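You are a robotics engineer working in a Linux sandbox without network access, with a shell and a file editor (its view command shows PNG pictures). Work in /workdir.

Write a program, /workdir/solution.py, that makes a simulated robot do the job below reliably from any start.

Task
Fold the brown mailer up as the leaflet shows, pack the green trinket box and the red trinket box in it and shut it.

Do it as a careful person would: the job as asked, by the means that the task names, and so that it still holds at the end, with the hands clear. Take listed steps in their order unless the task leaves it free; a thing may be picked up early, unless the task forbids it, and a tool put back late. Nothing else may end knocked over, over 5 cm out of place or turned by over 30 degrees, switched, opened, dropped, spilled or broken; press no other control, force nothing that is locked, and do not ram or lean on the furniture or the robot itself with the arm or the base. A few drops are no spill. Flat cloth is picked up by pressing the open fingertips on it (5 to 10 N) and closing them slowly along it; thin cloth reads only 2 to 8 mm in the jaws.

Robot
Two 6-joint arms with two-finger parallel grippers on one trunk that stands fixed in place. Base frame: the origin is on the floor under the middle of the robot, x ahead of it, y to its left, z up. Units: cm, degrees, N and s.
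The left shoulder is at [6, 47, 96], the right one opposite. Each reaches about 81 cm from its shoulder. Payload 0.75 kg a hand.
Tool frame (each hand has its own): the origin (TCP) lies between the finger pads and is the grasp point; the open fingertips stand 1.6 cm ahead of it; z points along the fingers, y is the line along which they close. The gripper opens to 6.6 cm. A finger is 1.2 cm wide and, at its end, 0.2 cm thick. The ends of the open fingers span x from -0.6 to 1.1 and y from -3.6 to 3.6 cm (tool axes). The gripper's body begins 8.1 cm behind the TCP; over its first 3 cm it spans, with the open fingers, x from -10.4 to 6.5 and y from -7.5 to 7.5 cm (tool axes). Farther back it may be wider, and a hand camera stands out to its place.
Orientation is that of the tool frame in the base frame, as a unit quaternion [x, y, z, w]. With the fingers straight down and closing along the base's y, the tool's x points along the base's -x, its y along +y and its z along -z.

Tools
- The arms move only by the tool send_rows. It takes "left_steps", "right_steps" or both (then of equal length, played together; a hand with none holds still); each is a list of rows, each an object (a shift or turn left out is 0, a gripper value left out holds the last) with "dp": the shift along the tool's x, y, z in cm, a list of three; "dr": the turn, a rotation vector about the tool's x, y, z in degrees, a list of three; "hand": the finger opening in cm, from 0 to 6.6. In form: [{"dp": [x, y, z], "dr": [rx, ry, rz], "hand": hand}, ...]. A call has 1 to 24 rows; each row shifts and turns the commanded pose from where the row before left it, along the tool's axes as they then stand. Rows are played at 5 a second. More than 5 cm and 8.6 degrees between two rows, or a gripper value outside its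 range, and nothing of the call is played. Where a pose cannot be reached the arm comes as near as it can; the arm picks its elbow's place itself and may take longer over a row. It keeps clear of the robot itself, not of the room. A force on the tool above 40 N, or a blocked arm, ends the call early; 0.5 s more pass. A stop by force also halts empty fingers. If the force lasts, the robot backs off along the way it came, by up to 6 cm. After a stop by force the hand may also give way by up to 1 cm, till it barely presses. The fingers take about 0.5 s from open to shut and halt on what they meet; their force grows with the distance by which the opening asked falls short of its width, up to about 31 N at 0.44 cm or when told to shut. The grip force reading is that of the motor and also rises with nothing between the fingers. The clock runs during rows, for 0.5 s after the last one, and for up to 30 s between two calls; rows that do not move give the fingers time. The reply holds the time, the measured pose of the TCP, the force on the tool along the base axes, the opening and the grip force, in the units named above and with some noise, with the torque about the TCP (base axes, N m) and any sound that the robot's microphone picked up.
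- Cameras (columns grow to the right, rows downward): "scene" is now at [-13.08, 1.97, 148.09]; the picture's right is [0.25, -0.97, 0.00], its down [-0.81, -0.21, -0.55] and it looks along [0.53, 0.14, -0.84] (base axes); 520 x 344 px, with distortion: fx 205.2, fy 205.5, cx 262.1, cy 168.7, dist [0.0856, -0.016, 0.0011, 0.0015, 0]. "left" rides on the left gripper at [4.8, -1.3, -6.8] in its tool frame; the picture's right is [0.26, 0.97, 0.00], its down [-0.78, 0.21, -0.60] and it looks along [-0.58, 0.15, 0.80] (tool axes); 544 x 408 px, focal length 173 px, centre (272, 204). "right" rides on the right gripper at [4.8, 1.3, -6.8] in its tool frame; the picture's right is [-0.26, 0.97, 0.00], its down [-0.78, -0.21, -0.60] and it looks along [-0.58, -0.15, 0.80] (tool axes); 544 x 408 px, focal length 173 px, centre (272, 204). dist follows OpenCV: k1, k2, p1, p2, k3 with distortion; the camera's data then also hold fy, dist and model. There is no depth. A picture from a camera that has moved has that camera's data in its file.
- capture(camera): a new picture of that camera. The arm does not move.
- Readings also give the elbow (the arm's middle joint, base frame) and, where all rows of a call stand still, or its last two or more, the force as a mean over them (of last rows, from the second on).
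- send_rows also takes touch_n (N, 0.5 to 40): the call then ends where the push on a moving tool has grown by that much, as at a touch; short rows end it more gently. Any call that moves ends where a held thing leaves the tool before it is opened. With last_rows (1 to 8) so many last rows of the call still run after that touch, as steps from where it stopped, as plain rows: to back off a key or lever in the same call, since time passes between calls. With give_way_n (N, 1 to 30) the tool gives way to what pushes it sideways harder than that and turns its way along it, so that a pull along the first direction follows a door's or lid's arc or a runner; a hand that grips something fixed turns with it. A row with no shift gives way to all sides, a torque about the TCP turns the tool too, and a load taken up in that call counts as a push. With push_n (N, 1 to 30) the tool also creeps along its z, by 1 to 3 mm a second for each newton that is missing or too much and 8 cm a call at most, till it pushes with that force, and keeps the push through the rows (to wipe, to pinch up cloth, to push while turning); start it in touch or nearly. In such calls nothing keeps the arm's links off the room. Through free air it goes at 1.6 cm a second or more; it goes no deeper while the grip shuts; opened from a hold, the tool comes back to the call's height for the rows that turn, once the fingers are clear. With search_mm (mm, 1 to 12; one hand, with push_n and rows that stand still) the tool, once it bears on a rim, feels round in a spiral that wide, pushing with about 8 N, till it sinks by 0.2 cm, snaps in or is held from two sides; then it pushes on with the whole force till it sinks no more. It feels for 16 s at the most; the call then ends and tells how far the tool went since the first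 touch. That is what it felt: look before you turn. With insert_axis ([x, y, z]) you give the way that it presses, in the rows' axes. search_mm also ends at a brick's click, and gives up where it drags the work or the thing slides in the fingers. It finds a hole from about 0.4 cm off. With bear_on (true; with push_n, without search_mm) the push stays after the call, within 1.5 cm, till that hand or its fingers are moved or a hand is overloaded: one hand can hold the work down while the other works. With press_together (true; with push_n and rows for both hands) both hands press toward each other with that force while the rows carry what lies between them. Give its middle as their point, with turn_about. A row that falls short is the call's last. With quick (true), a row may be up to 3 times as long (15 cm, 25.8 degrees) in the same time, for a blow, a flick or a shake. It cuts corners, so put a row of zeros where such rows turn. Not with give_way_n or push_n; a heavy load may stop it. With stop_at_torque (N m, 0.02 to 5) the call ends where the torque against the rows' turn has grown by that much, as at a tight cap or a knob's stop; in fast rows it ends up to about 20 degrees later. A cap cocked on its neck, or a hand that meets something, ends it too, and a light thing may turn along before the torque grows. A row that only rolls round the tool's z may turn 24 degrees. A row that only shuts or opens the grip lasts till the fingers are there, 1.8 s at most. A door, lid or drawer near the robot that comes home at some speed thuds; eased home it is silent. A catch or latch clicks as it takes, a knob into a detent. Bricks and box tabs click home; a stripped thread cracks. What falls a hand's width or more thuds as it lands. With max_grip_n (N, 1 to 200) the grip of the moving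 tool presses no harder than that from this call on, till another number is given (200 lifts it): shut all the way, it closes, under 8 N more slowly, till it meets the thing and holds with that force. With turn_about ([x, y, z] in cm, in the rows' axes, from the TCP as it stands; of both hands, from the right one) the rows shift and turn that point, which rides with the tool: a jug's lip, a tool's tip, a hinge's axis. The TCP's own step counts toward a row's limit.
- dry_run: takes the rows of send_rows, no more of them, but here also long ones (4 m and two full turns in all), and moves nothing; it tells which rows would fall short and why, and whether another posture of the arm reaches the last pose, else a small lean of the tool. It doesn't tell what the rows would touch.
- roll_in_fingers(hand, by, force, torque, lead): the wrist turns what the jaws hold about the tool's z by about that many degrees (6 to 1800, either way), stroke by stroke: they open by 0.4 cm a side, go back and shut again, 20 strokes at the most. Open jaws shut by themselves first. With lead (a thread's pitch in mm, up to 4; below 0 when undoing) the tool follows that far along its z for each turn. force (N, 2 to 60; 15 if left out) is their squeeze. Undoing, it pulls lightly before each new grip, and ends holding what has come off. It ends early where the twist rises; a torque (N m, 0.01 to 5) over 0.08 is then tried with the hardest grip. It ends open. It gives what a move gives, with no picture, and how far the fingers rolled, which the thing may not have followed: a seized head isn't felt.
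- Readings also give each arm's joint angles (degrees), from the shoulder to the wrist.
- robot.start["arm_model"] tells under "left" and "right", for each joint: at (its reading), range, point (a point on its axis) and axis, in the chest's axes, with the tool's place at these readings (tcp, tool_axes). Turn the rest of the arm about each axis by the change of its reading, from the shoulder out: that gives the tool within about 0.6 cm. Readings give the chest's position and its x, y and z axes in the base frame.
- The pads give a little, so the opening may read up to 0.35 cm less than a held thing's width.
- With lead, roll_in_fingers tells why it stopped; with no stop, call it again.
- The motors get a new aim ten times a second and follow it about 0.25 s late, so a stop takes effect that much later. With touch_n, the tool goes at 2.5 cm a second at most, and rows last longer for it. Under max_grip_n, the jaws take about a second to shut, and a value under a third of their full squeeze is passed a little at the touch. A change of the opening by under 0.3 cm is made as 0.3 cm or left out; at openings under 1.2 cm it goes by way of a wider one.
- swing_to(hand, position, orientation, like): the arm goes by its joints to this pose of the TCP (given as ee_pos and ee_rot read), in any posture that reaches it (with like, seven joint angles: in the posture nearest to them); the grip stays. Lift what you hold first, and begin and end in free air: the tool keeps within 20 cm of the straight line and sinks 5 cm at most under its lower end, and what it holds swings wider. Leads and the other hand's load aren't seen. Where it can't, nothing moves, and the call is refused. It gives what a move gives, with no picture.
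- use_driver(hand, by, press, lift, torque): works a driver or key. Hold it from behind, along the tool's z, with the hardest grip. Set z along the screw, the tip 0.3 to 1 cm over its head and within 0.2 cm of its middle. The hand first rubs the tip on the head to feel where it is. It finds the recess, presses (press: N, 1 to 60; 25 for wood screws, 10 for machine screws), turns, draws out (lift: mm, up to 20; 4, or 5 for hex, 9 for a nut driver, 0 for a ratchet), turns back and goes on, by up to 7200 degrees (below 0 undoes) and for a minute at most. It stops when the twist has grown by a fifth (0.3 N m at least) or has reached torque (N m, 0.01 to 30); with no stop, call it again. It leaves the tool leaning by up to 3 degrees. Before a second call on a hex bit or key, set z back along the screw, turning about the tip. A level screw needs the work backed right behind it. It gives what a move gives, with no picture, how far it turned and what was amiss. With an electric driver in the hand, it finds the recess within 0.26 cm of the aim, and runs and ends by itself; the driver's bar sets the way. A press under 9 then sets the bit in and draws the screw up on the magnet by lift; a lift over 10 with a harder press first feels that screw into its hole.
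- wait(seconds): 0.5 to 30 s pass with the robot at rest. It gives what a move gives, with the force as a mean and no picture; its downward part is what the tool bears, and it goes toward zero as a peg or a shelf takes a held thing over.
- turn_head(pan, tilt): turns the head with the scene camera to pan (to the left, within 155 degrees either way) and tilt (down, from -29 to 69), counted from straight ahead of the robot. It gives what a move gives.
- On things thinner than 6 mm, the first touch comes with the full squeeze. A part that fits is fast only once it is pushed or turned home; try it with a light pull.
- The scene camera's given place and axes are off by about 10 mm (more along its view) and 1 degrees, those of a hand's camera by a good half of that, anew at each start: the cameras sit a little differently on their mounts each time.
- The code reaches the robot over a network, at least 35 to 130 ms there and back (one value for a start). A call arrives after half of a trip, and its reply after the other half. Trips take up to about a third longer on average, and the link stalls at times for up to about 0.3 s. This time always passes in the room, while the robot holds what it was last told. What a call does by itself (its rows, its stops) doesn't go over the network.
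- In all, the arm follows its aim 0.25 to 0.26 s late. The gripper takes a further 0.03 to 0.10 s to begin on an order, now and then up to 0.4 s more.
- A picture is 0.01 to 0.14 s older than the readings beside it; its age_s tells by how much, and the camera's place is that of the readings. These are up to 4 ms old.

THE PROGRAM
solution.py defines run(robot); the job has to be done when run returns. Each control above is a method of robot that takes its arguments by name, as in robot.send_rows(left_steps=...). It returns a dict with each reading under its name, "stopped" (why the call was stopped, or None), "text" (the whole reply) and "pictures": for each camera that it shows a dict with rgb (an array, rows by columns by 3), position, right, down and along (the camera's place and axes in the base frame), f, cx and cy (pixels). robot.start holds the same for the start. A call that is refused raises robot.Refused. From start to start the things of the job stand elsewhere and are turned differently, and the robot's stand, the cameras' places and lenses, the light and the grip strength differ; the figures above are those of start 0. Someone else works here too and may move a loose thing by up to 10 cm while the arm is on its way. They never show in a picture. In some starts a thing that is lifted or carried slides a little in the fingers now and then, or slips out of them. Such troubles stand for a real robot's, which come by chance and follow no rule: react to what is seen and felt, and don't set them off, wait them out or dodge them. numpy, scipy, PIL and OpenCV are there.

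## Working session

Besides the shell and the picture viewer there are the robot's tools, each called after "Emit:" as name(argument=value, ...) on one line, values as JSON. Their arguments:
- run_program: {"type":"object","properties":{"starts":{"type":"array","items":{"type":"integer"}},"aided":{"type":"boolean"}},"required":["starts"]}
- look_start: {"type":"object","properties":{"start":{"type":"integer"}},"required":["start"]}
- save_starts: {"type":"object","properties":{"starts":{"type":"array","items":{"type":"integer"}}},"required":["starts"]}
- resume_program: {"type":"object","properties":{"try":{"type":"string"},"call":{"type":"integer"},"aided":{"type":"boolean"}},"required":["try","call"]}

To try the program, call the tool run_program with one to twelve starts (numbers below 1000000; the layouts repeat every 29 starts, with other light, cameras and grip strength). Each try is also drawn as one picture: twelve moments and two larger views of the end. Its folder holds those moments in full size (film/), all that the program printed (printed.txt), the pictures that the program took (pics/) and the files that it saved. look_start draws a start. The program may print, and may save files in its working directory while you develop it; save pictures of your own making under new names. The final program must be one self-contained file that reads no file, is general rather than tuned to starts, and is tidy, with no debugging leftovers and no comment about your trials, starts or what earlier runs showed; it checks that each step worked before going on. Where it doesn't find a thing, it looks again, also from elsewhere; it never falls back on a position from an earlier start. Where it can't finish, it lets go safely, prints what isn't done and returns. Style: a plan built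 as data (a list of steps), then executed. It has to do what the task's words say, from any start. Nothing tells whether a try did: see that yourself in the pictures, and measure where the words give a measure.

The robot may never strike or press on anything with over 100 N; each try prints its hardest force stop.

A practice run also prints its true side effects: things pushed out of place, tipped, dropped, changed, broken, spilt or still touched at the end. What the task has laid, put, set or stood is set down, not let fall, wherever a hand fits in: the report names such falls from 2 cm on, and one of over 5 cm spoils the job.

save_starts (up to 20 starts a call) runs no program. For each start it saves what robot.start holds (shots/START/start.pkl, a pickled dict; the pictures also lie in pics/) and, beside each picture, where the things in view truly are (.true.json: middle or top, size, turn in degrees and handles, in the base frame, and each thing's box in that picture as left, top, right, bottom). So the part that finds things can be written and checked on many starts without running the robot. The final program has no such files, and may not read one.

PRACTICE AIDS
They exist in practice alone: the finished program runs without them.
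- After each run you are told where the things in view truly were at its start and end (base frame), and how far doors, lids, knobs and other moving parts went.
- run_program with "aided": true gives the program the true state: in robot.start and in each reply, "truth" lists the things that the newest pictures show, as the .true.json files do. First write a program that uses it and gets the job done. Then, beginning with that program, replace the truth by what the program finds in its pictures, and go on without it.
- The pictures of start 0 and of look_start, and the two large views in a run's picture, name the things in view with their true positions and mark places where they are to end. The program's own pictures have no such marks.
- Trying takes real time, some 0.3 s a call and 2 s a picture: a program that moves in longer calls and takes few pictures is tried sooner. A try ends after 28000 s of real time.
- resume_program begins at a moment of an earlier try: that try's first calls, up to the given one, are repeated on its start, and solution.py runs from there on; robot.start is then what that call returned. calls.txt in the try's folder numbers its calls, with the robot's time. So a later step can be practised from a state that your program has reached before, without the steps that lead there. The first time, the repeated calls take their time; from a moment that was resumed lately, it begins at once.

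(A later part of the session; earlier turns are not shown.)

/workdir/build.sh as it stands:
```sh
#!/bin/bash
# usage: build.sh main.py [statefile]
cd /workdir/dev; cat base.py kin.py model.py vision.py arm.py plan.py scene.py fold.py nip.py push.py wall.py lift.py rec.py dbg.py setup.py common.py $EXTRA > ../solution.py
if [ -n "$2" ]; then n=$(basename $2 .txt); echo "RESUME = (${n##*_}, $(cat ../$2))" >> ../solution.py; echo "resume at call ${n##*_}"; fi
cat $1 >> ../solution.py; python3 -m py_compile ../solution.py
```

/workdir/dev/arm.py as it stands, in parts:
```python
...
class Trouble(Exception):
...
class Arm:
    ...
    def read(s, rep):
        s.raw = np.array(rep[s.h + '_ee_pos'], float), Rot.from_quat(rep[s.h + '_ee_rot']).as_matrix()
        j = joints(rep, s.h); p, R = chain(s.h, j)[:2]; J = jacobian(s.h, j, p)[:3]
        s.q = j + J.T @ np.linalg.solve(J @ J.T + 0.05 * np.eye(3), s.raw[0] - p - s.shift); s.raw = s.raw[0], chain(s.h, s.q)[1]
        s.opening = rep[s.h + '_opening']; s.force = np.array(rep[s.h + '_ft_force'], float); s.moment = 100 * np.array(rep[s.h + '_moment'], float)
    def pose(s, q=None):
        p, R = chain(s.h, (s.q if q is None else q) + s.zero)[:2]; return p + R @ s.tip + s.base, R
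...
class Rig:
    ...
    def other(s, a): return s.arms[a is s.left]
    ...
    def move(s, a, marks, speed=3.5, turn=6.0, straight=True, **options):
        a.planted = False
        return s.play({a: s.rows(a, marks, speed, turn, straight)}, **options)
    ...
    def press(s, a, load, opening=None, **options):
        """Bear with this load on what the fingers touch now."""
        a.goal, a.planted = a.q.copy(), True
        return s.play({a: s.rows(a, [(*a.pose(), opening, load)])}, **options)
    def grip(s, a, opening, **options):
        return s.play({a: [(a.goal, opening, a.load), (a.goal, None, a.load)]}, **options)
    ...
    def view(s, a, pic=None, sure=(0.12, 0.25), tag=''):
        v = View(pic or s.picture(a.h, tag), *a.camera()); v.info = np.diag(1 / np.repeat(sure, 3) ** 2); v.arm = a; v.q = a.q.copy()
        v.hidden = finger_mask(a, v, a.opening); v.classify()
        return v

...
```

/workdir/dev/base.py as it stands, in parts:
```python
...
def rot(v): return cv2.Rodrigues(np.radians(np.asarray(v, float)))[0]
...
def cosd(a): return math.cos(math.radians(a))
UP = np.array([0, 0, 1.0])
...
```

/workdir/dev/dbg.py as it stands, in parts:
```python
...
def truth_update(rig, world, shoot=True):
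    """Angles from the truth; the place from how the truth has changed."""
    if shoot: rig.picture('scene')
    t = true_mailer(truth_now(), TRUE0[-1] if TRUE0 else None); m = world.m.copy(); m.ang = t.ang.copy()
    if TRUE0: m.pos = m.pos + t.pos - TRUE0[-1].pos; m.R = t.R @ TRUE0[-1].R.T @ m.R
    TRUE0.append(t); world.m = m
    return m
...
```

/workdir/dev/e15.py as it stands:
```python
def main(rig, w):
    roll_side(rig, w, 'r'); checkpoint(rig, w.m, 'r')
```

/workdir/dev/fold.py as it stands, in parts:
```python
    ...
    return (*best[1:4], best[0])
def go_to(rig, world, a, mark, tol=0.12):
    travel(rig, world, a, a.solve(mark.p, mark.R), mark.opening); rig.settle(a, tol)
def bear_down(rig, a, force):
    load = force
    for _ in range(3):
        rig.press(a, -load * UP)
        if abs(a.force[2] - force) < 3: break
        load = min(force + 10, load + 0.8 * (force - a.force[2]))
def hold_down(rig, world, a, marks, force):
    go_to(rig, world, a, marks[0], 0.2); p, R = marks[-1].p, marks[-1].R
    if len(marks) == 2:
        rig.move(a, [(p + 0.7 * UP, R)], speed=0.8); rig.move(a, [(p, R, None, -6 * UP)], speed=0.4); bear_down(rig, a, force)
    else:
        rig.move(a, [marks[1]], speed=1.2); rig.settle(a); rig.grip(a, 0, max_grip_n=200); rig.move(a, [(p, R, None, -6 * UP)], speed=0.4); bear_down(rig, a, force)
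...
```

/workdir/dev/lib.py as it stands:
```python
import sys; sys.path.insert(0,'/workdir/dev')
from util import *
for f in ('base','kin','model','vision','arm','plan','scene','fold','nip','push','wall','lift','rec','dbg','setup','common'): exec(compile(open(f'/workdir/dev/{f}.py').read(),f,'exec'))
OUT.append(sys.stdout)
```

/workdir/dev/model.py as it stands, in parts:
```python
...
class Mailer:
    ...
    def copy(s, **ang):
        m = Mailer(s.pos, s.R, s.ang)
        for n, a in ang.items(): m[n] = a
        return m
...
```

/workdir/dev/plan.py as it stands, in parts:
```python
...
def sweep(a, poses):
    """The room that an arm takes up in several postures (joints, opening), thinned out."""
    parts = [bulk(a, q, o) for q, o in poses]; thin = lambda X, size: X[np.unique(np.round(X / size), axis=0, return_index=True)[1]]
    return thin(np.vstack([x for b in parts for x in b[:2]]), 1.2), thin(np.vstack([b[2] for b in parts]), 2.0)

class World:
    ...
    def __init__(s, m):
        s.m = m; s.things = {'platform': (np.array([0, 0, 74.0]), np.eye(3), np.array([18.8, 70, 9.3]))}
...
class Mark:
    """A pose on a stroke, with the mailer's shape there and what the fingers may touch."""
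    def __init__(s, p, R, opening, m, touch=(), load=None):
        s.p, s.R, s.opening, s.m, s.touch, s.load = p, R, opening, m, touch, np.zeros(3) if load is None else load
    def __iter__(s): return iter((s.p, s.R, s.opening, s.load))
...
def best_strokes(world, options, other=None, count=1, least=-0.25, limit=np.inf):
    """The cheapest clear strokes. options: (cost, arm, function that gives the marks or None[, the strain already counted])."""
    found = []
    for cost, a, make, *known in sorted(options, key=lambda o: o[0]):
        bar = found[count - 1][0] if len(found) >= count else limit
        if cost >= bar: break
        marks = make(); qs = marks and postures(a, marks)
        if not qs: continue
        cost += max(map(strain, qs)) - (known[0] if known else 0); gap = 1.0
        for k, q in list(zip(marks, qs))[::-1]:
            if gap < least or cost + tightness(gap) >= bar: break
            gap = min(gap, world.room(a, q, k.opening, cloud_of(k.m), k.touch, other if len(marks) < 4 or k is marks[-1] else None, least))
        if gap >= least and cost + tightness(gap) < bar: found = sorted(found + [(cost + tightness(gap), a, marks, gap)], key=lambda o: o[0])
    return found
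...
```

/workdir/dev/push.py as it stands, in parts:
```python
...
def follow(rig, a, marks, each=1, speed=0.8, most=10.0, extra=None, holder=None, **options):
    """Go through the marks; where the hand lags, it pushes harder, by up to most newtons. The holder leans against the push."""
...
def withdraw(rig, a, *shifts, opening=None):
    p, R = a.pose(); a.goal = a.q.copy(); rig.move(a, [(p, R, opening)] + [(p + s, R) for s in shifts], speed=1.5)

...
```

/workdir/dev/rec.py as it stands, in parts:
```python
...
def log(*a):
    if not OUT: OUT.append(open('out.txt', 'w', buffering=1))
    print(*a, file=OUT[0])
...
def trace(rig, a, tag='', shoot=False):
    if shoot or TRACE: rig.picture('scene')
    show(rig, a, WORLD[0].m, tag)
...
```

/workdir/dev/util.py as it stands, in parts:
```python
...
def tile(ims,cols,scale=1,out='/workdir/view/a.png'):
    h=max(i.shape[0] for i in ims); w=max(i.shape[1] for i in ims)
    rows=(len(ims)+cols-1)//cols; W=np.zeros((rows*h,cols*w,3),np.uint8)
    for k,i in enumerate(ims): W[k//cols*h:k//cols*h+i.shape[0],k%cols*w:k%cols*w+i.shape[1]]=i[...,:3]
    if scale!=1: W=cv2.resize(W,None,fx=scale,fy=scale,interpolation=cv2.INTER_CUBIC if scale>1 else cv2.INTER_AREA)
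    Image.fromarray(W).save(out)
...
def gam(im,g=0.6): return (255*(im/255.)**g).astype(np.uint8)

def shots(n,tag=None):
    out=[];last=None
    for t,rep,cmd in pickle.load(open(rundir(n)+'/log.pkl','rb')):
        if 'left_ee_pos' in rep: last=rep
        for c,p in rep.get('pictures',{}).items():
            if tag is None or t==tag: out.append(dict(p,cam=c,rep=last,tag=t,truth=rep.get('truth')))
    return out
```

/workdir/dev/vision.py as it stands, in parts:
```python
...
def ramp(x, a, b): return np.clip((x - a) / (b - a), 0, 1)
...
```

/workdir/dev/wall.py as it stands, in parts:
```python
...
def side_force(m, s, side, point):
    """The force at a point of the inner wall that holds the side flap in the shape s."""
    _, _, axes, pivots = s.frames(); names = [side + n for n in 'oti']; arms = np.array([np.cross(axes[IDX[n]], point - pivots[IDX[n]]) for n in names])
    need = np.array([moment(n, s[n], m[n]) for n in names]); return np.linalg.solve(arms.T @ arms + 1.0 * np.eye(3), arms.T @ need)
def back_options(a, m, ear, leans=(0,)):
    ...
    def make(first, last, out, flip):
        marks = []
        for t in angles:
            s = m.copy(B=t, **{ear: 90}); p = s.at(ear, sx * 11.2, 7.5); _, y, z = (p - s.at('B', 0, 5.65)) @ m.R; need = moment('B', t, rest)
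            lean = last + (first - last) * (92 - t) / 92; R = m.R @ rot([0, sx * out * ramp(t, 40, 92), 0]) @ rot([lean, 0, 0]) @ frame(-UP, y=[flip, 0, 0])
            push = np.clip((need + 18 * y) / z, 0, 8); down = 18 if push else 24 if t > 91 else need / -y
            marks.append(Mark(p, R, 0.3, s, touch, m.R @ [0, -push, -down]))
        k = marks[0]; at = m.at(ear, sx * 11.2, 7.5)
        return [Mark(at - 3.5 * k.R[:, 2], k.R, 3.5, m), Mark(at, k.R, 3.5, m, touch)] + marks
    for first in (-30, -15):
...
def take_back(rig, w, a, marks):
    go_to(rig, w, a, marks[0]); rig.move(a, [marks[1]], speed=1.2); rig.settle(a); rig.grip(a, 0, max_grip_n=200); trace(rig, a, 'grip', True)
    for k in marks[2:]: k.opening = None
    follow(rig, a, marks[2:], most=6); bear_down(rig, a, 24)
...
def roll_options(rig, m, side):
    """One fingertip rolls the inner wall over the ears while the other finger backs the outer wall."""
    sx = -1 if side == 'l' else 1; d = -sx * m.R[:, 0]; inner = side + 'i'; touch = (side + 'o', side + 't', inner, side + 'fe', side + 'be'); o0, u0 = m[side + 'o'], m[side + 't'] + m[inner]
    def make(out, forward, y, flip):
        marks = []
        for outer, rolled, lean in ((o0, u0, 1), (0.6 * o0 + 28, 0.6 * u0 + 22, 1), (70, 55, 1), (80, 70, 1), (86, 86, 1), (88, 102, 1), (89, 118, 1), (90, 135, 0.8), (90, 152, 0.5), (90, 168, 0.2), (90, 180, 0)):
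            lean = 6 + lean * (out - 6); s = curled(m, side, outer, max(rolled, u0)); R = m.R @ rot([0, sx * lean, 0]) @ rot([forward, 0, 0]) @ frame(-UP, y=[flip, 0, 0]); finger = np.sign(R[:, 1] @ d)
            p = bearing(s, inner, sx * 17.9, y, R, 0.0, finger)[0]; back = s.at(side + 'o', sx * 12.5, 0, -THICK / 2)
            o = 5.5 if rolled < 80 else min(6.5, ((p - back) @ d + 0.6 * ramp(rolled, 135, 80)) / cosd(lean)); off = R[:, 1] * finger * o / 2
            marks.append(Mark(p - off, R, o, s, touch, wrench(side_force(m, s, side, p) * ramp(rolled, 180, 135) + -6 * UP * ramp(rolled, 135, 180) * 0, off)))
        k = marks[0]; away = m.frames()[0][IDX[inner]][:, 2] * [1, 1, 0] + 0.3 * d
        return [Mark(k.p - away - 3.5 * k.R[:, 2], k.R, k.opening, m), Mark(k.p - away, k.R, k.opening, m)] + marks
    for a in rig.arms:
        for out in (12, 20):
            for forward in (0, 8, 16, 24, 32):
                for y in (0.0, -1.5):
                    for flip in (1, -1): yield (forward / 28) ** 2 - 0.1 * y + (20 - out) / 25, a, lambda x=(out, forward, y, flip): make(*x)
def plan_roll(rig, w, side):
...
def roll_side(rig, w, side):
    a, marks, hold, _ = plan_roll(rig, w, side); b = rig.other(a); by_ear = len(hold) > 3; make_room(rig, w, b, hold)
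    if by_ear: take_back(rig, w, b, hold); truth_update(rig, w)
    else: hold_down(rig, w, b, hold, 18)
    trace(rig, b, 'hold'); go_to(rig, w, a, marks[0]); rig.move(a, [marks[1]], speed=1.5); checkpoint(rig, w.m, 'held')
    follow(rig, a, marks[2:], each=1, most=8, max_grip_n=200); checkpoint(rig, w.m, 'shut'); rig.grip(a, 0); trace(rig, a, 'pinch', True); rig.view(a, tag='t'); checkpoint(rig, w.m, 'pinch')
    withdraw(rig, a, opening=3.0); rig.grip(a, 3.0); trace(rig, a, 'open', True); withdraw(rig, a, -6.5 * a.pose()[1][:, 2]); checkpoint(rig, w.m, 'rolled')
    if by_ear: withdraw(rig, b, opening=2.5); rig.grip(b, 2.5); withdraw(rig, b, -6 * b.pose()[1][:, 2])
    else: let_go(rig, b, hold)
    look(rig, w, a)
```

```bash
cd /workdir && cat runs/034_start4/out.txt; ls runs/034_start4
```

```text
plan roll r right cost 4.20 gaps 0.89 -0.16 z [-0.21  0.14 -0.97] x [0.03 0.99 0.14] hold [-8.    2.39  1.74] [ 0.    0.47 -0.88]
grip l525 [-8.0 5.9 3.8] e[1 0 0] F[5 5 0] o0.2 g33 B=27 lbe=89 lfe=92 rfe=93 ri=5 ro=31 rt=32 |37.2 3.7 -86
follow x[0 0 0] l527 [-8.2 5.8 3.7] e[-2 0 -1] F[-4 -2 18] o0.2 g33  |37.0 4.0 -86
follow x[1 0 0] l529 [-8.2 5.4 3.7] e[-2 2 -1] F[3 4 11] o0.2 g33 B=34 F=88
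follow x[1 0 0] l531 [-8.3 4.9 3.6] e[-3 4 0] F[2 5 10] o0.2 g33 B=41
follow x[1 -1 0] l533 [-8.3 4.4 3.5] e[-3 5 1] F[3 7 10] o0.2 g33 B=48 |37.0 3.9 -85
follow x[1 -2 0] l535 [-8.3 4.0 3.3] e[-3 7 4] F[1 5 11] o0.2 g33 B=55
follow x[2 -3 -1] l537 [-8.3 3.4 3.0] e[-3 7 5] F[0 5 13] o0.2 g33 B=64
follow x[3 -3 -3] l539 [-8.3 2.2 1.3] e[-3 -2 -6] F[0 5 20] o0.2 g33 B=92
hold l542 [-8.1 2.4 1.3] e[0 0 0] F[4 2 22] o0.2 g33 
follow x[0 0 0] r550 [18.9 -1.9 5.7] e[0 -1 1] F[2 -4 1] o5.5 g0 
follow x[0 1 -1] r552 [15.5 -1.6 7.7] e[-1 1 0] F[4 -3 1] o5.5 g0 ro=46 rt=38
follow x[0 0 0] r554 [13.1 -0.8 8.0] e[20 8 -4] F[21 -9 4] o5.2 g0 lo=3 ri=11 ro=38 rt=58 |37.6 4.7 -83 t2
follow x[-5 1 -1] r556 [7.3 -2.8 7.7] e[-15 -13 3] F[3 -3 2] o5.5 g0 rbe=92 ri=12 ro=68 rt=68 |38.0 5.4 -83
follow x[-2 2 -1] r558 [6.5 -2.2 5.8] e[-6 -7 -3] F[7 -6 5] o4.8 g0 ro=63 rt=95
follow x[0 2 1] r560 [6.6 -2.2 5.6] e[-2 -7 8] F[17 -16 23] o4.8 g3 ri=4 ro=61 rt=104
STOP stopped in row 2 (right hand): the force on the tool passed its limit at 49 N (the readings are from after the stop); the commanded pose is now the measured one []
follow x[-2 5 -3] r562 [6.7 -1.9 5.6] e[0 0 0] F[1 1 4] o4.4 g1 lo=1 |38.3 5.5 -82
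STOP stopped in row 6 (right hand): the force on the tool passed its limit at 41 N (the readings are from after the stop); the commanded pose is now the measured one []
follow x[-3 4 -6] r564 [6.4 -0.8 5.6] e[0 0 0] F[1 -1 6] o3.6 g1 rfe=91 ri=1 rt=106 |39.1 6.3 -81
STOP stopped in row 6 (right hand): the force on the tool passed its limit at 42 N (the readings are from after the stop); the commanded pose is now the measured one []
follow x[-2 3 -7] r566 [6.5 -0.3 5.5] e[0 0 0] F[-1 3 3] o2.8 g1 rfe=88 ri=3 rt=104 |39.4 6.7 -81
follow x[-1 1 -8] r568 [6.7 -0.4 5.3] e[-11 12 36] F[8 -5 34] o1.8 g2 ri=6 ro=59 rt=103
follow x[-1 0 -8] r570 [6.5 -0.4 5.4] e[-17 12 37] F[5 -2 31] o1.0 g3 rfe=86 ro=57
pinch r572 [6.4 -0.4 5.4] e[-18 12 37] F[1 0 31] o0.0 g25 ro=53 rt=106
open r576 [7.2 -0.2 5.3] e[8 2 -1] F[7 -3 7] o2.9 g0 rfe=94 ro=55 |39.6 7.2 -82
  => B=48 F=88 lbe=88 lfe=91 rfe=93 ri=4 ro=32 rt=60 |39.1 6.7 -81
calls.txt
film
film.png
log.pkl
out.txt
pics
printed.txt
solution.py
state_held_548.txt
state_pinch_573.txt
state_r_582.txt
state_rolled_577.txt
state_shut_570.txt
```

```bash
cd /workdir
python3 - <<'EOF'
s=open('/workdir/dev/wall.py').read()
s=s.replace("""    if by_ear: take_back(rig, w, b, hold); truth_update(rig, w)
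    else: hold_down(rig, w, b, hold, 18)""","""    if by_ear:
        take_back(rig, w, b, hold); home = b.pose(); rig.move(b, [(home[0] + w.m.R @ [0, 0.25, 0.5], home[1], None, -13 * UP)], speed=0.3); truth_update(rig, w)
    else: hold_down(rig, w, b, hold, 18)""")
s=s.replace("    follow(rig, a, marks[2:], each=1, most=8, max_grip_n=200);","""    extra = follow(rig, a, marks[2:6], each=1, most=5, max_grip_n=200)
    if by_ear: rig.move(b, [(*home, None, -24 * UP)], speed=0.3); bear_down(rig, b, 24); trace(rig, b, 'home', True)
    follow(rig, a, marks[6:], each=1, most=8, extra=extra);""")
open('/workdir/dev/wall.py','w').write(s)
EOF
./build.sh e15.py runs/033_start4/state_ri_515.txt
```

```text
resume at call 515
```

Emit:
resume_program(try="033_start4", call=515, aided=true)

```text
start 4: the program ran to its end; ended at 586 s after 74 calls; force stops 0; side effects: none; picture: runs/035_start4/film.png
truly, at the start (base frame, cm): brown mailer middle [36.8, 13.6, 74.1], turned -76.0 degrees; green trinket box middle [57.3, -11.4, 75.7], turned 76.0 degrees; brown mailer inside top [37.2, 13.7, 74.3], turned -76.0 degrees; red trinket box middle [59.2, -4.3, 75.7], turned 76.0 degrees; brown mailer front wall middle [28.8, 11.6, 74.1], turned to 0.0 degrees (shut 90.0, open 0.0); brown mailer left front ear middle [26.4, 21.8, 74.1], turned to -0.0 degrees (shut 90.0, open 0.0); brown mailer left outer wall middle [34.2, 24.3, 74.1], turned to -0.0 degrees (shut 90.0, open 0.0); brown mailer left wall top middle [33.5, 27.2, 74.1], turned to 0.0 degrees (shut 90.0, open 0.0); brown mailer left inner wall middle [32.8, 30.0, 74.1], turned to 0.0 degrees (shut 90.0, open 0.0); brown mailer back wall middle [44.9, 15.6, 74.1], turned to -0.0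 degrees (shut 90.0, open 0.0); brown mailer left back ear middle [42.3, 25.7, 74.1], turned to 0.0 degrees (shut 90.0, open 0.0); brown mailer right front ear middle [31.4, 1.5, 74.1], turned to -0.0 degrees (shut 90.0, open 0.0); brown mailer right outer wall middle [39.5, 2.9, 74.1], turned to -0.0 degrees (shut 90.0, open 0.0); brown mailer right wall top middle [40.2, 0.0, 74.1], turned to 0.0 degrees (shut 90.0, open 0.0); brown mailer right back ear middle [47.3, 5.4, 74.1], turned to 0.0 degrees (shut 90.0, open 0.0); brown mailer lid middle [52.8, 17.5, 74.1], turned to -0.0 degrees (shut 90.0, open 0.0)
truly, at the end (base frame, cm): brown mailer middle [36.5, 4.1, 74.1], turned -81.0 degrees; brown mailer inside top [36.9, 4.2, 74.3], turned -81.0 degrees; brown mailer right inner wall middle [37.9, -5.2, 80.1], turned to 75.6 degrees (shut 90.0, open 0.0); brown mailer left front ear middle [32.1, 11.6, 76.8], turned to 88.0 degrees (shut 90.0, open 0.0); brown mailer right front ear middle [34.5, -4.3, 76.8], turned to 89.6 degrees (shut 90.0, open 0.0); brown mailer right wall top middle [38.3, -7.5, 78.6], turned to 27.5 degrees (shut 90.0, open 0.0); brown mailer left back ear middle [40.8, 13.0, 77.7], turned to 84.7 degrees (shut 90.0, open 0.0); brown mailer left outer wall middle [34.9, 15.0, 74.2], turned to 0.0 degrees (shut 90.0, open 0.0); brown mailer right outer wall middle [38.0, -5.8, 76.2], turned to 51.1 degrees (shut 90.0, open 0.0); brown mailer left wall top middle [34.5, 17.9, 74.2], turned to 0.0 degrees (shut 90.0, open 0.0); brown mailer left inner wall middle [34.0, 20.8, 74.2], turned to -0.0 degrees (shut 90.0, open 0.0); brown mailer front wall middle [30.9, 3.2, 76.8], turned to 88.1 degrees (shut 90.0, open 0.0); brown mailer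 back wall middle [43.9, 5.2, 76.1], turned to 48.1 degrees (shut 90.0, open 0.0); brown mailer left lid wing middle [48.6, 15.1, 81.6], turned to 0.2 degrees (shut 90.0, open 0.0); brown mailer right lid wing middle [51.3, -2.9, 81.7], turned to 3.7 degrees (shut 90.0, open 0.0); brown mailer lid middle [49.9, 6.1, 81.5], turned to -9.4 degrees (shut 90.0, open 0.0)
truly, parts that move: brown mailer front wall turns from 90 (shut) to 0 (open) degrees: 0 at the start, 0 to 88.1 on the way, 88.1 at the end; brown mailer left front ear turns from 90 (shut) to 0 (open) degrees: -0 at the start, -0 to 92 on the way, 88 at the end; brown mailer left outer wall turns from 90 (shut) to 0 (open) degrees: -0 at the start, -0 to 0.7 on the way, 0 at the end; brown mailer left wall top turns from 90 (shut) to 0 (open) degrees: 0 at the start, 0 to 0 on the way, 0 at the end; brown mailer left inner wall turns from 90 (shut) to 0 (open) degrees: 0 at the start, 0 to 0 on the way, -0 at the end; brown mailer back wall turns from 90 (shut) to 0 (open) degrees: -0 at the start, -0 to 92.5 on the way, 48.1 at the end; brown mailer left back ear turns from 90 (shut) to 0 (open) degrees: 0 at the start, 0 to 90 on the way, 84.7 at the end; brown mailer right front ear turns from 90 (shut) to 0 (open) degrees: -0 at the start, -0 to 92.8 on the way, 89.6 at the end
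```

```bash
cd /workdir && tail -n +9 runs/035_start4/out.txt; ls runs/035_start4
```

```text
follow x[5 1 -4] l540 [-8.3 1.8 1.2] e[-3 -5 -6] F[2 3 18] o0.2 g33 B=92
hold l545 [-8.3 2.5 1.3] e[-4 -4 -4] F[4 1 0] o0.2 g34 lbe=87 lfe=90 |36.6 4.0 -83
follow x[0 0 0] r552 [19.1 -2.2 5.5] e[1 -1 -2] F[2 -3 1] o5.5 g0  |36.6 4.2 -82
follow x[0 0 1] r554 [15.7 -1.8 7.8] e[0 0 1] F[3 -2 1] o5.5 g0 ro=45 rt=36
follow x[0 0 0] r556 [10.6 -1.8 8.6] e[-6 -2 3] F[5 -3 0] o5.5 g0 ri=8 ro=68 rt=48 |36.6 4.2 -83
follow x[1 0 0] r558 [8.6 -1.7 7.4] e[-2 -2 -1] F[5 -3 2] o5.5 g0 rbe=91 ri=12 ro=73 rt=65 |36.6 4.2 -82
home l563 [-8.4 2.5 1.2] e[0 0 0] F[7 6 22] o0.2 g33 rw=-3
follow x[1 0 0] r565 [7.3 -1.7 5.6] e[0 -3 -5] F[5 -4 3] o4.8 g0 ri=15 rw=-1 ro=75 rt=86
follow x[2 0 2] r567 [7.0 -1.5 4.6] e[1 -1 -3] F[4 -4 5] o4.7 g0 ri=36 rt=78
follow x[2 1 2] r569 [6.9 -1.3 3.7] e[0 1 0] F[4 -5 9] o4.5 g1 ri=76 ro=80 rt=51
follow x[2 0 2] r571 [6.7 -1.3 2.7] e[-2 1 1] F[1 -1 9] o3.6 g2 rbe=89 rfe=89 ri=116 ro=86 rt=23
follow x[3 0 3] r573 [6.8 -1.3 2.7] e[-7 1 6] F[-2 -2 12] o3.1 g20 ri=122 rt=19
follow x[4 -1 2] r575 [6.9 -1.3 2.6] e[-10 2 8] F[-7 0 10] o2.7 g28 ri=137 ro=89 rt=7
follow x[7 -3 0] r577 [7.1 -1.3 2.6] e[-11 2 8] F[-6 0 8] o2.1 g29 lfe=88 ri=140 ro=90 rt=13
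pinch r579 [7.6 -1.3 2.3] e[-7 1 6] F[-8 3 6] o1.2 g12 ri=126 rt=46
open r583 [7.5 -1.4 2.1] e[-1 -1 -3] F[-2 1 -2] o3.0 g0 ri=109 rt=52
  => B=48 F=88 lbe=85 lfe=88 L=-9 rfe=90 ri=76 rw=4 ro=51 rt=28 |36.5 4.1 -81
calls.txt
film
film.png
log.pkl
out.txt
pics
printed.txt
solution.py
state_held_550.txt
state_pinch_580.txt
state_r_589.txt
state_rolled_584.txt
state_shut_577.txt
```

```bash
cd /workdir
python3 - <<'EOF'
s=open('/workdir/dev/plan.py').read()
s=s.replace("other if len(marks) < 4 or k is marks[-1] else None","None if k.alone else other")
s=s.replace("""    def __init__(s, p, R, opening, m, touch=(), load=None):
        s.p, s.R, s.opening, s.m, s.touch, s.load = p, R, opening, m, touch, np.zeros(3) if load is None else load""","""    def __init__(s, p, R, opening, m, touch=(), load=None, alone=False):
        s.p, s.R, s.opening, s.m, s.touch, s.load, s.alone = p, R, opening, m, touch, np.zeros(3) if load is None else load, alone""")
open('/workdir/dev/plan.py','w').write(s)
s=open('/workdir/dev/fold.py').read()
s=s.replace("def go_to(","""def plan_beside(rig, w, a, options, what):
    \"\"\"The stroke for one hand while the other one stays where it is.\"\"\"
    b = rig.other(a); found = best_strokes(w, [o for o in options if o[1] is a], sweep(b, [(b.q, b.opening)]), least=-0.9, limit=14)
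    if not found: raise Trouble('no room to ' + what)
    QUIET or log('replan', what, 'cost %.2f gap %.2f' % (found[0][0], found[0][3]), 'z', found[0][2][1].R[:, 2] @ w.m.R)
    return found[0][2]
def go_to(""")
open('/workdir/dev/fold.py','w').write(s)
s=open('/workdir/dev/wall.py').read()
s=s.replace("m.R @ [0, -push, -down]))","m.R @ [0, -push, -down], t < 91))")
s=s.replace("Mark(at - 3.5 * k.R[:, 2], k.R, 3.5, m), Mark(at, k.R, 3.5, m, touch)]","Mark(at - 3.5 * k.R[:, 2], k.R, 3.5, m, alone=True), Mark(at, k.R, 3.5, m, touch, alone=True)]")
s=s.replace("-13 * UP)], speed=0.3); truth_update(rig, w)\n    else: hold_down(rig, w, b, hold, 18)\n","-13 * UP)], speed=0.3)\n    else: hold_down(rig, w, b, hold, 18)\n    truth_update(rig, w); marks = plan_beside(rig, w, a, roll_options(rig, w.m.copy(B=90), side), 'roll')\n")
s=s.replace("(70, 55, 1), (80, 70, 1), (86, 86, 1), (88, 102, 1), (89, 118, 1), (90, 135, 0.8)","(72, 55, 1), (84, 68, 1), (91, 80, 1), (91, 98, 1), (91, 116, 1), (91, 134, 0.8)")
s=s.replace("o = 5.5 if rolled < 80 else min(6.5, ((p - back) @ d + 0.6 * ramp(rolled, 135, 80)) / cosd(lean))","o = 5.5 if rolled < 75 else min(6.5, (p - back) @ d / cosd(lean))")
s=s.replace("side_force(m, s, side, p) * ramp(rolled, 180, 135) + -6 * UP * ramp(rolled, 135, 180) * 0, off","side_force(m, s, side, p) * ramp(rolled, 180, 135) + 3 * d * (rolled > 75) * ramp(rolled, 180, 135), off")
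s=s.replace("(20 - out) / 25","(20 - out) / 8")
open('/workdir/dev/wall.py','w').write(s)
EOF
./build.sh e15.py runs/033_start4/state_ri_515.txt
```

```text
resume at call 515
```

Emit:
resume_program(try="033_start4", call=515, aided=true)

```text
start 4: the program ran to its end; ended at 582 s after 72 calls; force stops 0; side effects: none; picture: runs/036_start4/film.png
truly, at the start (base frame, cm): brown mailer middle [36.8, 13.6, 74.1], turned -76.0 degrees; green trinket box middle [57.3, -11.4, 75.7], turned 76.0 degrees; brown mailer inside top [37.2, 13.7, 74.3], turned -76.0 degrees; red trinket box middle [59.2, -4.3, 75.7], turned 76.0 degrees; brown mailer front wall middle [28.8, 11.6, 74.1], turned to 0.0 degrees (shut 90.0, open 0.0); brown mailer left front ear middle [26.4, 21.8, 74.1], turned to -0.0 degrees (shut 90.0, open 0.0); brown mailer left outer wall middle [34.2, 24.3, 74.1], turned to -0.0 degrees (shut 90.0, open 0.0); brown mailer left wall top middle [33.5, 27.2, 74.1], turned to 0.0 degrees (shut 90.0, open 0.0); brown mailer left inner wall middle [32.8, 30.0, 74.1], turned to 0.0 degrees (shut 90.0, open 0.0); brown mailer back wall middle [44.9, 15.6, 74.1], turned to -0.0 degrees (shut 90.0, open 0.0); brown mailer left back ear middle [42.3, 25.7, 74.1], turned to 0.0 degrees (shut 90.0, open 0.0); brown mailer right front ear middle [31.4, 1.5, 74.1], turned to -0.0 degrees (shut 90.0, open 0.0); brown mailer right outer wall middle [39.5, 2.9, 74.1], turned to -0.0 degrees (shut 90.0, open 0.0); brown mailer right wall top middle [40.2, 0.0, 74.1], turned to 0.0 degrees (shut 90.0, open 0.0); brown mailer right back ear middle [47.3, 5.4, 74.1], turned to 0.0 degrees (shut 90.0, open 0.0); brown mailer lid middle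 [52.8, 17.5, 74.1], turned to -0.0 degrees (shut 90.0, open 0.0)
truly, at the end (base frame, cm): brown mailer middle [36.2, 6.3, 74.1], turned -91.0 degrees; brown mailer inside top [36.6, 6.3, 74.3], turned -91.0 degrees; red trinket box middle [59.2, -4.3, 75.7], turned 76.0 degrees; brown mailer right inner wall middle [36.0, -3.7, 80.1], turned to 72.2 degrees (shut 90.0, open 0.0); brown mailer left front ear middle [33.1, 14.3, 76.7], turned to 92.3 degrees (shut 90.0, open 0.0); brown mailer right wall top middle [35.9, -5.8, 78.3], turned to 26.6 degrees (shut 90.0, open 0.0); brown mailer right front ear middle [32.8, -1.7, 76.7], turned to 88.9 degrees (shut 90.0, open 0.0); brown mailer right outer wall middle [36.0, -3.9, 76.1], turned to 46.6 degrees (shut 90.0, open 0.0); brown mailer left back ear middle [41.9, 14.2, 77.7], turned to 88.1 degrees (shut 90.0, open 0.0); brown mailer left outer wall middle [36.5, 17.3, 74.2], turned to 0.6 degrees (shut 90.0, open 0.0); brown mailer right back ear middle [41.6, -1.9, 77.7], turned to 89.3 degrees (shut 90.0, open 0.0); brown mailer front wall middle [30.5, 6.4, 76.8], turned to 88.1 degrees (shut 90.0, open 0.0); brown mailer left wall top middle [36.5, 20.3, 74.2], turned to -0.0 degrees (shut 90.0, open 0.0); brown mailer left inner wall middle [36.6, 23.2, 74.2], turned to -0.0 degrees (shut 90.0, open 0.0); brown mailer back wall middle [43.7, 6.1, 76.1], turned to 47.3 degrees (shut 90.0, open 0.0); brown mailer left lid wing middle [49.5, 15.1, 82.2], turned to 0.2 degrees (shut 90.0, open 0.0)
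truly, parts that move: brown mailer front wall turns from 90 (shut) to 0 (open) degrees: 0 at the start, 0 to 88.5 on the way, 88.1 at the end; brown mailer left front ear turns from 90 (shut) to 0 (open) degrees: -0 at the start, -0 to 103.3 on the way, 92.3 at the end; brown mailer left outer wall turns from 90 (shut) to 0 (open) degrees: -0 at the start, -0 to 0.8 on the way, 0.6 at the end; brown mailer left wall top turns from 90 (shut) to 0 (open) degrees: 0 at the start, 0 to 0 on the way, -0 at the end; brown mailer left inner wall turns from 90 (shut) to 0 (open) degrees: 0 at the start, 0 to 0 on the way, -0 at the end; brown mailer back wall turns from 90 (shut) to 0 (open) degrees: -0 at the start, -0 to 92.5 on the way, 47.3 at the end; brown mailer left back ear turns from 90 (shut) to 0 (open) degrees: 0 at the start, 0 to 100.8 on the way, 88.1 at the end; brown mailer right front ear turns from 90 (shut) to 0 (open) degrees: -0 at the start, -0 to 94.6 on the way, 88.9 at the end
```

```bash
cd /workdir && grep -v "^follow.* l5" runs/036_start4/out.txt; ls runs/036_start4
```

```text
plan roll r right cost 4.38 gaps 0.87 -0.16 z [-0.34  0.14 -0.93] x [0.05 0.99 0.13] hold [-8.    2.39  1.74] [ 0.    0.47 -0.88]
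grip l523 [-8.2 5.8 3.8] e[-1 -1 0] F[2 1 0] o0.2 g33 B=27 lbe=90 lfe=92 rfe=93 ri=5 ro=31 rt=32 |37.0 4.0 -86
replan roll cost 2.08 gap 0.30 z [-0.34  0.14 -0.93]
hold l542 [-8.2 2.5 1.3] e[-3 -4 -4] F[4 0 3] o0.2 g33 lbe=88 lfe=91 |36.7 4.1 -84
follow x[0 0 0] r550 [18.2 -1.6 5.5] e[0 -1 0] F[2 -4 1] o5.5 g0 
follow x[0 0 0] r552 [15.0 -1.4 7.3] e[0 1 0] F[2 -3 0] o5.5 g0 ro=47 rt=37
follow x[0 0 0] r554 [11.4 -1.5 7.5] e[9 0 -4] F[14 -8 3] o5.3 g0 lbe=98 lfe=99 rt=41 |37.4 7.0 -89
follow x[-2 1 0] r556 [7.1 -2.3 7.1] e[-9 -8 1] F[3 -3 2] o5.5 g0 lfe=102 rbe=91 ri=12 rw=-2 ro=68 rt=63 |36.3 6.5 -92
home l561 [-9.5 3.4 1.2] e[0 0 0] F[2 3 21] o0.2 g33  |36.3 6.4 -93
follow x[-1 2 0] r563 [5.5 -2.1 5.9] e[-8 -6 0] F[5 -2 3] o4.5 g0 ri=14 ro=72 rt=79
follow x[1 2 1] r565 [5.5 -2.0 5.0] e[-7 -5 4] F[5 -6 13] o4.7 g0 ri=33 rt=75 |36.3 6.4 -92
follow x[2 3 -1] r567 [5.3 -1.9 4.2] e[-11 -4 9] F[2 -7 17] o4.5 g2 rfe=95 ri=68 ro=74 rt=52
follow x[4 3 -3] r569 [4.9 -1.9 4.1] e[-17 -4 17] F[4 -12 25] o3.8 g4 ri=93 ro=77 rt=32
follow x[5 3 -6] r571 [4.8 -1.9 4.1] e[-23 -4 21] F[-1 -11 26] o3.3 g31 ri=124 ro=82 rt=1
follow x[5 1 -6] r573 [4.8 -1.9 4.1] e[-28 -4 23] F[-7 -8 23] o3.2 g31 rbe=90 rfe=90 ri=126
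follow x[6 0 -6] r575 [4.8 -1.8 4.1] e[-31 -3 24] F[-10 -4 19] o3.2 g29 ri=127 ro=83
pinch r577 [4.9 -1.7 4.0] e[-30 -2 23] F[-16 -2 19] o3.1 g28 lbe=97 lfe=99 |36.4 6.3 -91
open r581 [4.9 -1.6 4.1] e[0 1 1] F[1 -1 6] o3.2 g8 ri=121 rt=8
STOP stopped in row 4 (right hand): the held thing left the tool; the commanded pose is now the measured one []
  => B=47 F=88 lbe=88 lfe=92 rfe=89 ri=72 ro=47 rt=27 |36.2 6.3 -91
calls.txt
film
film.png
log.pkl
out.txt
pics
printed.txt
solution.py
state_held_548.txt
state_pinch_578.txt
state_r_587.txt
state_rolled_582.txt
state_shut_575.txt
```

```bash
cd /workdir && python3 - <<'EOF'
s=open('/workdir/dev/wall.py').read()
s=s.replace("rig.move(b, [(home[0] + w.m.R @ [0, 0.25, 0.5], home[1], None, -13 * UP)], speed=0.3)","turn = rot(-10 * w.m.R[:, 0]); rig.move(b, [(home[0] + (turn - np.eye(3)) @ w.m.R @ [0, -3.2, 1.5], turn @ home[1], None, -7 * UP)], speed=0.3)")
s=s.replace("most=5, max_grip_n=200)","most=3, holder=b, max_grip_n=200)")
s=s.replace("most=8, extra=extra)","most=5, extra=extra, holder=b)")
open('/workdir/dev/wall.py','w').write(s)
EOF
./build.sh e15.py runs/033_start4/state_ri_515.txt
```

```text
resume at call 515
```

Emit:
resume_program(try="033_start4", call=515, aided=true)

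```text
start 4: the program ran to its end; ended at 583 s after 72 calls; force stops 0; side effects: none; picture: runs/037_start4/film.png
truly, at the start (base frame, cm): brown mailer middle [36.8, 13.6, 74.1], turned -76.0 degrees; green trinket box middle [57.3, -11.4, 75.7], turned 76.0 degrees; brown mailer inside top [37.2, 13.7, 74.3], turned -76.0 degrees; red trinket box middle [59.2, -4.3, 75.7], turned 76.0 degrees; brown mailer front wall middle [28.8, 11.6, 74.1], turned to 0.0 degrees (shut 90.0, open 0.0); brown mailer left front ear middle [26.4, 21.8, 74.1], turned to -0.0 degrees (shut 90.0, open 0.0); brown mailer left outer wall middle [34.2, 24.3, 74.1], turned to -0.0 degrees (shut 90.0, open 0.0); brown mailer left wall top middle [33.5, 27.2, 74.1], turned to 0.0 degrees (shut 90.0, open 0.0); brown mailer left inner wall middle [32.8, 30.0, 74.1], turned to 0.0 degrees (shut 90.0, open 0.0); brown mailer back wall middle [44.9, 15.6, 74.1], turned to -0.0 degrees (shut 90.0, open 0.0); brown mailer left back ear middle [42.3, 25.7, 74.1], turned to 0.0 degrees (shut 90.0, open 0.0); brown mailer right front ear middle [31.4, 1.5, 74.1], turned to -0.0 degrees (shut 90.0, open 0.0); brown mailer right outer wall middle [39.5, 2.9, 74.1], turned to -0.0 degrees (shut 90.0, open 0.0); brown mailer right wall top middle [40.2, 0.0, 74.1], turned to 0.0 degrees (shut 90.0, open 0.0); brown mailer right back ear middle [47.3, 5.4, 74.1], turned to 0.0 degrees (shut 90.0, open 0.0); brown mailer lid middle [52.8, 17.5, 74.1], turned to -0.0 degrees (shut 90.0, open 0.0)
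truly, at the end (base frame, cm): brown mailer middle [36.5, 3.9, 74.1], turned -84.0 degrees; brown mailer inside top [36.9, 4.0, 74.3], turned -84.0 degrees; brown mailer right inner wall middle [37.5, -5.3, 80.0], turned to 66.4 degrees (shut 90.0, open 0.0); brown mailer left front ear middle [32.4, 11.6, 76.8], turned to 88.8 degrees (shut 90.0, open 0.0); brown mailer right wall top middle [37.7, -7.7, 78.6], turned to 38.2 degrees (shut 90.0, open 0.0); brown mailer right front ear middle [34.1, -4.4, 76.8], turned to 89.4 degrees (shut 90.0, open 0.0); brown mailer right outer wall middle [37.6, -6.0, 76.2], turned to 50.9 degrees (shut 90.0, open 0.0); brown mailer left outer wall middle [35.4, 14.9, 74.2], turned to 0.7 degrees (shut 90.0, open 0.0); brown mailer left back ear middle [41.2, 12.5, 77.7], turned to 88.0 degrees (shut 90.0, open 0.0); brown mailer left wall top middle [35.1, 17.8, 74.2], turned to -0.0 degrees (shut 90.0, open 0.0); brown mailer front wall middle [30.8, 3.3, 76.8], turned to 87.8 degrees (shut 90.0, open 0.0); brown mailer left inner wall middle [34.8, 20.7, 74.2], turned to -0.0 degrees (shut 90.0, open 0.0); brown mailer back wall middle [44.0, 4.7, 76.1], turned to 47.0 degrees (shut 90.0, open 0.0); brown mailer left lid wing middle [48.6, 14.3, 82.2], turned to 0.2 degrees (shut 90.0, open 0.0); brown mailer right lid wing middle [50.5, -3.8, 82.1], turned to -1.3 degrees (shut 90.0, open 0.0); brown mailer lid middle [49.5, 5.2, 82.1], turned to 0.2 degrees (shut 90.0, open 0.0)
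truly, parts that move: brown mailer front wall turns from 90 (shut) to 0 (open) degrees: 0 at the start, 0 to 88.1 on the way, 87.8 at the end; brown mailer left front ear turns from 90 (shut) to 0 (open) degrees: -0 at the start, -0 to 92 on the way, 88.8 at the end; brown mailer left outer wall turns from 90 (shut) to 0 (open) degrees: -0 at the start, -0 to 1.1 on the way, 0.7 at the end; brown mailer left wall top turns from 90 (shut) to 0 (open) degrees: 0 at the start, 0 to 0 on the way, -0 at the end; brown mailer left inner wall turns from 90 (shut) to 0 (open) degrees: 0 at the start, 0 to 0 on the way, -0 at the end; brown mailer back wall turns from 90 (shut) to 0 (open) degrees: -0 at the start, -0 to 92.5 on the way, 47 at the end; brown mailer left back ear turns from 90 (shut) to 0 (open) degrees: 0 at the start, 0 to 90.6 on the way, 88 at the end; brown mailer right front ear turns from 90 (shut) to 0 (open) degrees: -0 at the start, -0 to 92.8 on the way, 89.4 at the end
```

```bash
cd /workdir && grep -v "^follow.* l5" runs/037_start4/out.txt; ls runs/037_start4
```

```text
plan roll r right cost 4.38 gaps 0.87 -0.16 z [-0.34  0.14 -0.93] x [0.05 0.99 0.13] hold [-8.    2.39  1.74] [ 0.    0.47 -0.88]
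grip l522 [-8.1 5.8 3.8] e[1 -1 0] F[3 4 5] o0.2 g33 B=27 lbe=90 lfe=92 rfe=93 ri=5 ro=31 rt=32 |37.1 3.8 -86
replan roll cost 2.03 gap 0.32 z [-0.34  0.14 -0.93]
hold l541 [-8.2 2.6 1.7] e[-2 -3 -1] F[0 -1 2] o0.2 g33 B=86 lbe=87 lfe=90 |36.8 3.9 -84
follow x[0 0 0] r550 [18.3 -1.7 5.3] e[1 -2 -2] F[3 -4 2] o5.5 g0 
follow x[0 0 0] r552 [15.0 -1.5 7.6] e[-1 0 2] F[3 -3 0] o5.5 g0 ro=48 rt=36
follow x[0 1 0] r554 [10.0 -1.8 8.1] e[-5 -3 1] F[4 -3 1] o5.5 g0 lbe=90 rbe=92 ri=8 ro=71 rt=48 |36.7 4.1 -86
follow x[1 1 -1] r556 [7.8 -1.7 6.9] e[-2 -2 -1] F[3 -3 2] o5.5 g0 ri=12 ro=78 rt=62
home l561 [-8.3 2.5 1.2] e[0 0 0] F[4 4 23] o0.2 g33 B=92 rw=-4
follow x[1 1 0] r563 [6.7 -1.6 5.6] e[4 -1 -3] F[13 -6 10] o4.6 g3 ri=21 ro=80 rt=71
follow x[0 2 0] r565 [6.3 -1.5 4.5] e[1 0 -1] F[7 -3 9] o4.6 g1 ri=37 rw=-1 ro=83
follow x[0 2 0] r567 [6.2 -1.6 2.9] e[-1 -1 -4] F[-1 0 4] o4.3 g1 ri=58
follow x[0 1 2] r569 [6.6 -1.9 2.0] e[-1 -4 -4] F[1 -2 5] o3.6 g1 rbe=89 rfe=89 ri=84 ro=86 rt=62
follow x[1 2 3] r571 [7.1 -1.8 1.5] e[0 -3 -4] F[1 -3 3] o2.7 g1 ri=103 ro=88 rt=58
follow x[1 2 4] r573 [7.5 -1.6 1.5] e[-1 -1 -2] F[0 -3 0] o1.7 g1 ri=115 |36.7 4.1 -85
STOP stopped in row 2 (right hand): the held thing left the tool; the commanded pose is now the measured one []
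follow x[1 1 5] r575 [7.6 -1.5 1.7] e[0 0 0] F[0 0 -3] o0.9 g28 ri=121 ro=90 |36.8 4.1 -84 t1
pinch r577 [7.7 -1.6 1.6] e[1 0 0] F[1 -1 -1] o0.9 g27 rt=59
open r581 [7.6 -1.7 1.7] e[-1 -1 1] F[2 -1 0] o3.0 g0 ri=106 ro=89 rt=56 |36.8 4.0 -84
  => B=47 F=88 lbe=88 lfe=89 rfe=89 ri=66 ro=51 rt=38 |36.5 3.9 -84
calls.txt
film
film.png
log.pkl
out.txt
pics
printed.txt
solution.py
state_held_548.txt
state_pinch_578.txt
state_r_587.txt
state_rolled_582.txt
state_shut_575.txt
```

```bash
cd /workdir && cat > dev/e16.py <<'EOF'
def main(rig, w):
    a, b = rig.right, rig.left; b.planted = True; d = -w.m.R[:, 0]
    def tr(tag): trace(rig, a, tag, True); log('    ', [l for l in rig.last['text'].split('\n') if 'ound' in l or 'click' in l])
    for g in (31, 12, 6):
        rig.press(a, 0 * UP, 1.6); rig.press(a, 0 * UP, 0, max_grip_n=g); tr('grip %d' % g)
        for f in (10, 20, 30):
            p, R = a.pose(); rig.move(a, [(p - 0.2 * UP, R, None, -f * UP)], speed=0.2); tr('down %d' % f)
        rig.view(a, tag='t')
        withdraw(rig, a, opening=1.8); withdraw(rig, a, 1.0 * UP); tr('up')
    withdraw(rig, a, opening=4); rig.grip(a, 4); tr('open')
EOF
./build.sh e16.py runs/037_start4/state_pinch_578.txt
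```

```text
resume at call 578
```

Emit:
resume_program(try="037_start4", call=578, aided=true)

```text
start 4: the program ran to its end; ended at 605 s after 43 calls; force stops 1, the hardest at 40 N; side effects: parcel left back ear is still touched; parcel right inner is still touched; parcel front is still touched; picture: runs/038_start4/film.png
truly, at the start (base frame, cm): brown mailer middle [36.8, 13.6, 74.1], turned -76.0 degrees; green trinket box middle [57.3, -11.4, 75.7], turned 76.0 degrees; brown mailer inside top [37.2, 13.7, 74.3], turned -76.0 degrees; red trinket box middle [59.2, -4.3, 75.7], turned 76.0 degrees; brown mailer front wall middle [28.8, 11.6, 74.1], turned to 0.0 degrees (shut 90.0, open 0.0); brown mailer left front ear middle [26.4, 21.8, 74.1], turned to -0.0 degrees (shut 90.0, open 0.0); brown mailer left outer wall middle [34.2, 24.3, 74.1], turned to -0.0 degrees (shut 90.0, open 0.0); brown mailer left wall top middle [33.5, 27.2, 74.1], turned to 0.0 degrees (shut 90.0, open 0.0); brown mailer left inner wall middle [32.8, 30.0, 74.1], turned to 0.0 degrees (shut 90.0, open 0.0); brown mailer back wall middle [44.9, 15.6, 74.1], turned to -0.0 degrees (shut 90.0, open 0.0); brown mailer left back ear middle [42.3, 25.7, 74.1], turned to 0.0 degrees (shut 90.0, open 0.0); brown mailer right front ear middle [31.4, 1.5, 74.1], turned to -0.0 degrees (shut 90.0, open 0.0); brown mailer right outer wall middle [39.5, 2.9, 74.1], turned to -0.0 degrees (shut 90.0, open 0.0); brown mailer right wall top middle [40.2, 0.0, 74.1], turned to 0.0 degrees (shut 90.0, open 0.0); brown mailer right back ear middle [47.3, 5.4, 74.1], turned to 0.0 degrees (shut 90.0, open 0.0); brown mailer lid middle [52.8, 17.5, 74.1],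 turned to -0.0 degrees (shut 90.0, open 0.0)
truly, at the end (base frame, cm): brown mailer middle [36.7, 3.8, 74.2], turned -84.0 degrees; green trinket box middle [57.3, -11.4, 75.7], turned 76.0 degrees; brown mailer inside top [37.1, 3.8, 74.3], turned -84.0 degrees; red trinket box middle [59.2, -4.3, 75.7], turned 76.0 degrees; brown mailer right front ear middle [34.0, -4.6, 77.0], turned to 89.2 degrees (shut 90.0, open 0.0); brown mailer left back ear middle [39.0, 12.1, 76.7], turned to 88.4 degrees (shut 90.0, open 0.0); brown mailer left outer wall middle [35.6, 14.7, 74.2], turned to 0.6 degrees (shut 90.0, open 0.0); brown mailer left front ear middle [32.3, 11.4, 77.0], turned to 89.9 degrees (shut 90.0, open 0.0); brown mailer right outer wall middle [37.6, -4.6, 76.8], turned to 88.8 degrees (shut 90.0, open 0.0); brown mailer right inner wall middle [37.4, -3.1, 77.4], turned to 104.8 degrees (shut 90.0, open 0.0); brown mailer right wall top middle [37.5, -4.3, 79.7], turned to 55.4 degrees (shut 90.0, open 0.0); brown mailer left wall top middle [35.2, 17.7, 74.2], turned to -0.0 degrees (shut 90.0, open 0.0); brown mailer front wall middle [30.7, 3.2, 76.7], turned to 81.9 degrees (shut 90.0, open 0.0); brown mailer left inner wall middle [34.9, 20.6, 74.3], turned to -0.0 degrees (shut 90.0, open 0.0); brown mailer back wall middle [42.3, 4.4, 76.8], turned to 90.6 degrees (shut 90.0, open 0.0); brown mailer left lid wing middle [41.3, 13.4, 85.1], turned to 0.2 degrees (shut 90.0, open 0.0)
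truly, parts that move: brown mailer front wall turns from 90 (shut) to 0 (open) degrees: 0 at the start, 0 to 88.1 on the way, 81.9 at the end; brown mailer left front ear turns from 90 (shut) to 0 (open) degrees: -0 at the start, -0 to 92 on the way, 89.9 at the end; brown mailer left outer wall turns from 90 (shut) to 0 (open) degrees: -0 at the start, -0 to 1.1 on the way, 0.6 at the end; brown mailer left wall top turns from 90 (shut) to 0 (open) degrees: 0 at the start, 0 to 0 on the way, -0 at the end; brown mailer left inner wall turns from 90 (shut) to 0 (open) degrees: 0 at the start, 0 to 0 on the way, -0 at the end; brown mailer back wall turns from 90 (shut) to 0 (open) degrees: -0 at the start, -0 to 92.5 on the way, 90.6 at the end; brown mailer left back ear turns from 90 (shut) to 0 (open) degrees: 0 at the start, 0 to 90.6 on the way, 88.4 at the end; brown mailer right front ear turns from 90 (shut) to 0 (open) degrees: -0 at the start, -0 to 92.8 on the way, 89.2 at the end
```

```bash
cd /workdir && grep -v "^     \[\]" runs/038_start4/out.txt; python3 - <<'EOF'
exec(open('/workdir/dev/lib.py').read())
S=shots(38,'t'); tile([gam(s['rgb'],0.7) for s in S[:2]],2,1.4)
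EOF
```

```text
grip 31 r582 [7.6 -1.8 1.7] e[0 -1 0] F[0 1 0] o0.9 g32 B=92 F=88 lbe=90 lfe=90 rfe=90 ri=118 ro=90 rt=61 |36.7 4.1 -85
down 10 r584 [7.6 -1.9 1.7] e[0 0 2] F[2 -2 14] o0.9 g33 
down 20 r586 [7.6 -1.9 1.6] e[0 0 2] F[3 -2 24] o0.9 g33 
down 30 r588 [7.6 -1.9 1.6] e[0 0 2] F[1 -1 33] o0.9 g33 
STOP stopped in row 2 (right hand): the force on the tool passed its limit at 40 N (the readings are from after the stop); the commanded pose is now the measured one []
up r592 [8.0 -2.7 1.1] e[0 -2 -1] F[-3 2 -2] o2.1 g0 lbe=88 ri=113 rt=59 |36.8 3.9 -84
grip 12 r595 [7.8 -3.1 1.1] e[-1 -2 0] F[-1 0 0] o1.0 g8 ri=119 rt=61 |36.6 3.9 -85
down 10 r597 [7.8 -3.1 1.1] e[0 0 2] F[4 -4 16] o0.9 g20 
down 20 r599 [7.8 -3.1 1.1] e[0 0 2] F[1 -1 22] o0.9 g20 
down 30 r601 [7.8 -3.1 1.0] e[0 0 2] F[-1 0 29] o0.9 g20 ri=115 rt=65
up r605 [8.0 -3.7 1.1] e[-1 -3 -2] F[-3 2 -4] o1.8 g1 F=85 ri=113 rt=59 |36.8 3.7 -83
grip 6 r608 [7.9 -4.0 1.2] e[0 -2 0] F[0 -2 0] o1.0 g6 ri=119 rt=61 |36.7 3.9 -85
down 10 r610 [7.8 -4.0 0.9] e[0 0 0] F[0 0 10] o1.0 g6 
down 20 r612 [7.8 -4.1 0.3] e[0 -1 -4] F[-3 4 13] o1.0 g6 F=82 ri=117 rt=63
down 30 r614 [7.8 -4.2 0.2] e[0 0 1] F[2 -1 28] o1.0 g5 
up r618 [8.0 -4.4 0.9] e[0 -4 -3] F[-2 1 -4] o1.8 g1 rt=60 |36.6 3.8 -84 t1
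open r621 [7.9 -4.6 1.0] e[-1 -1 1] F[1 -2 3] o4.0 g1 ri=105 ro=89 rt=55 |36.7 3.8 -84
```

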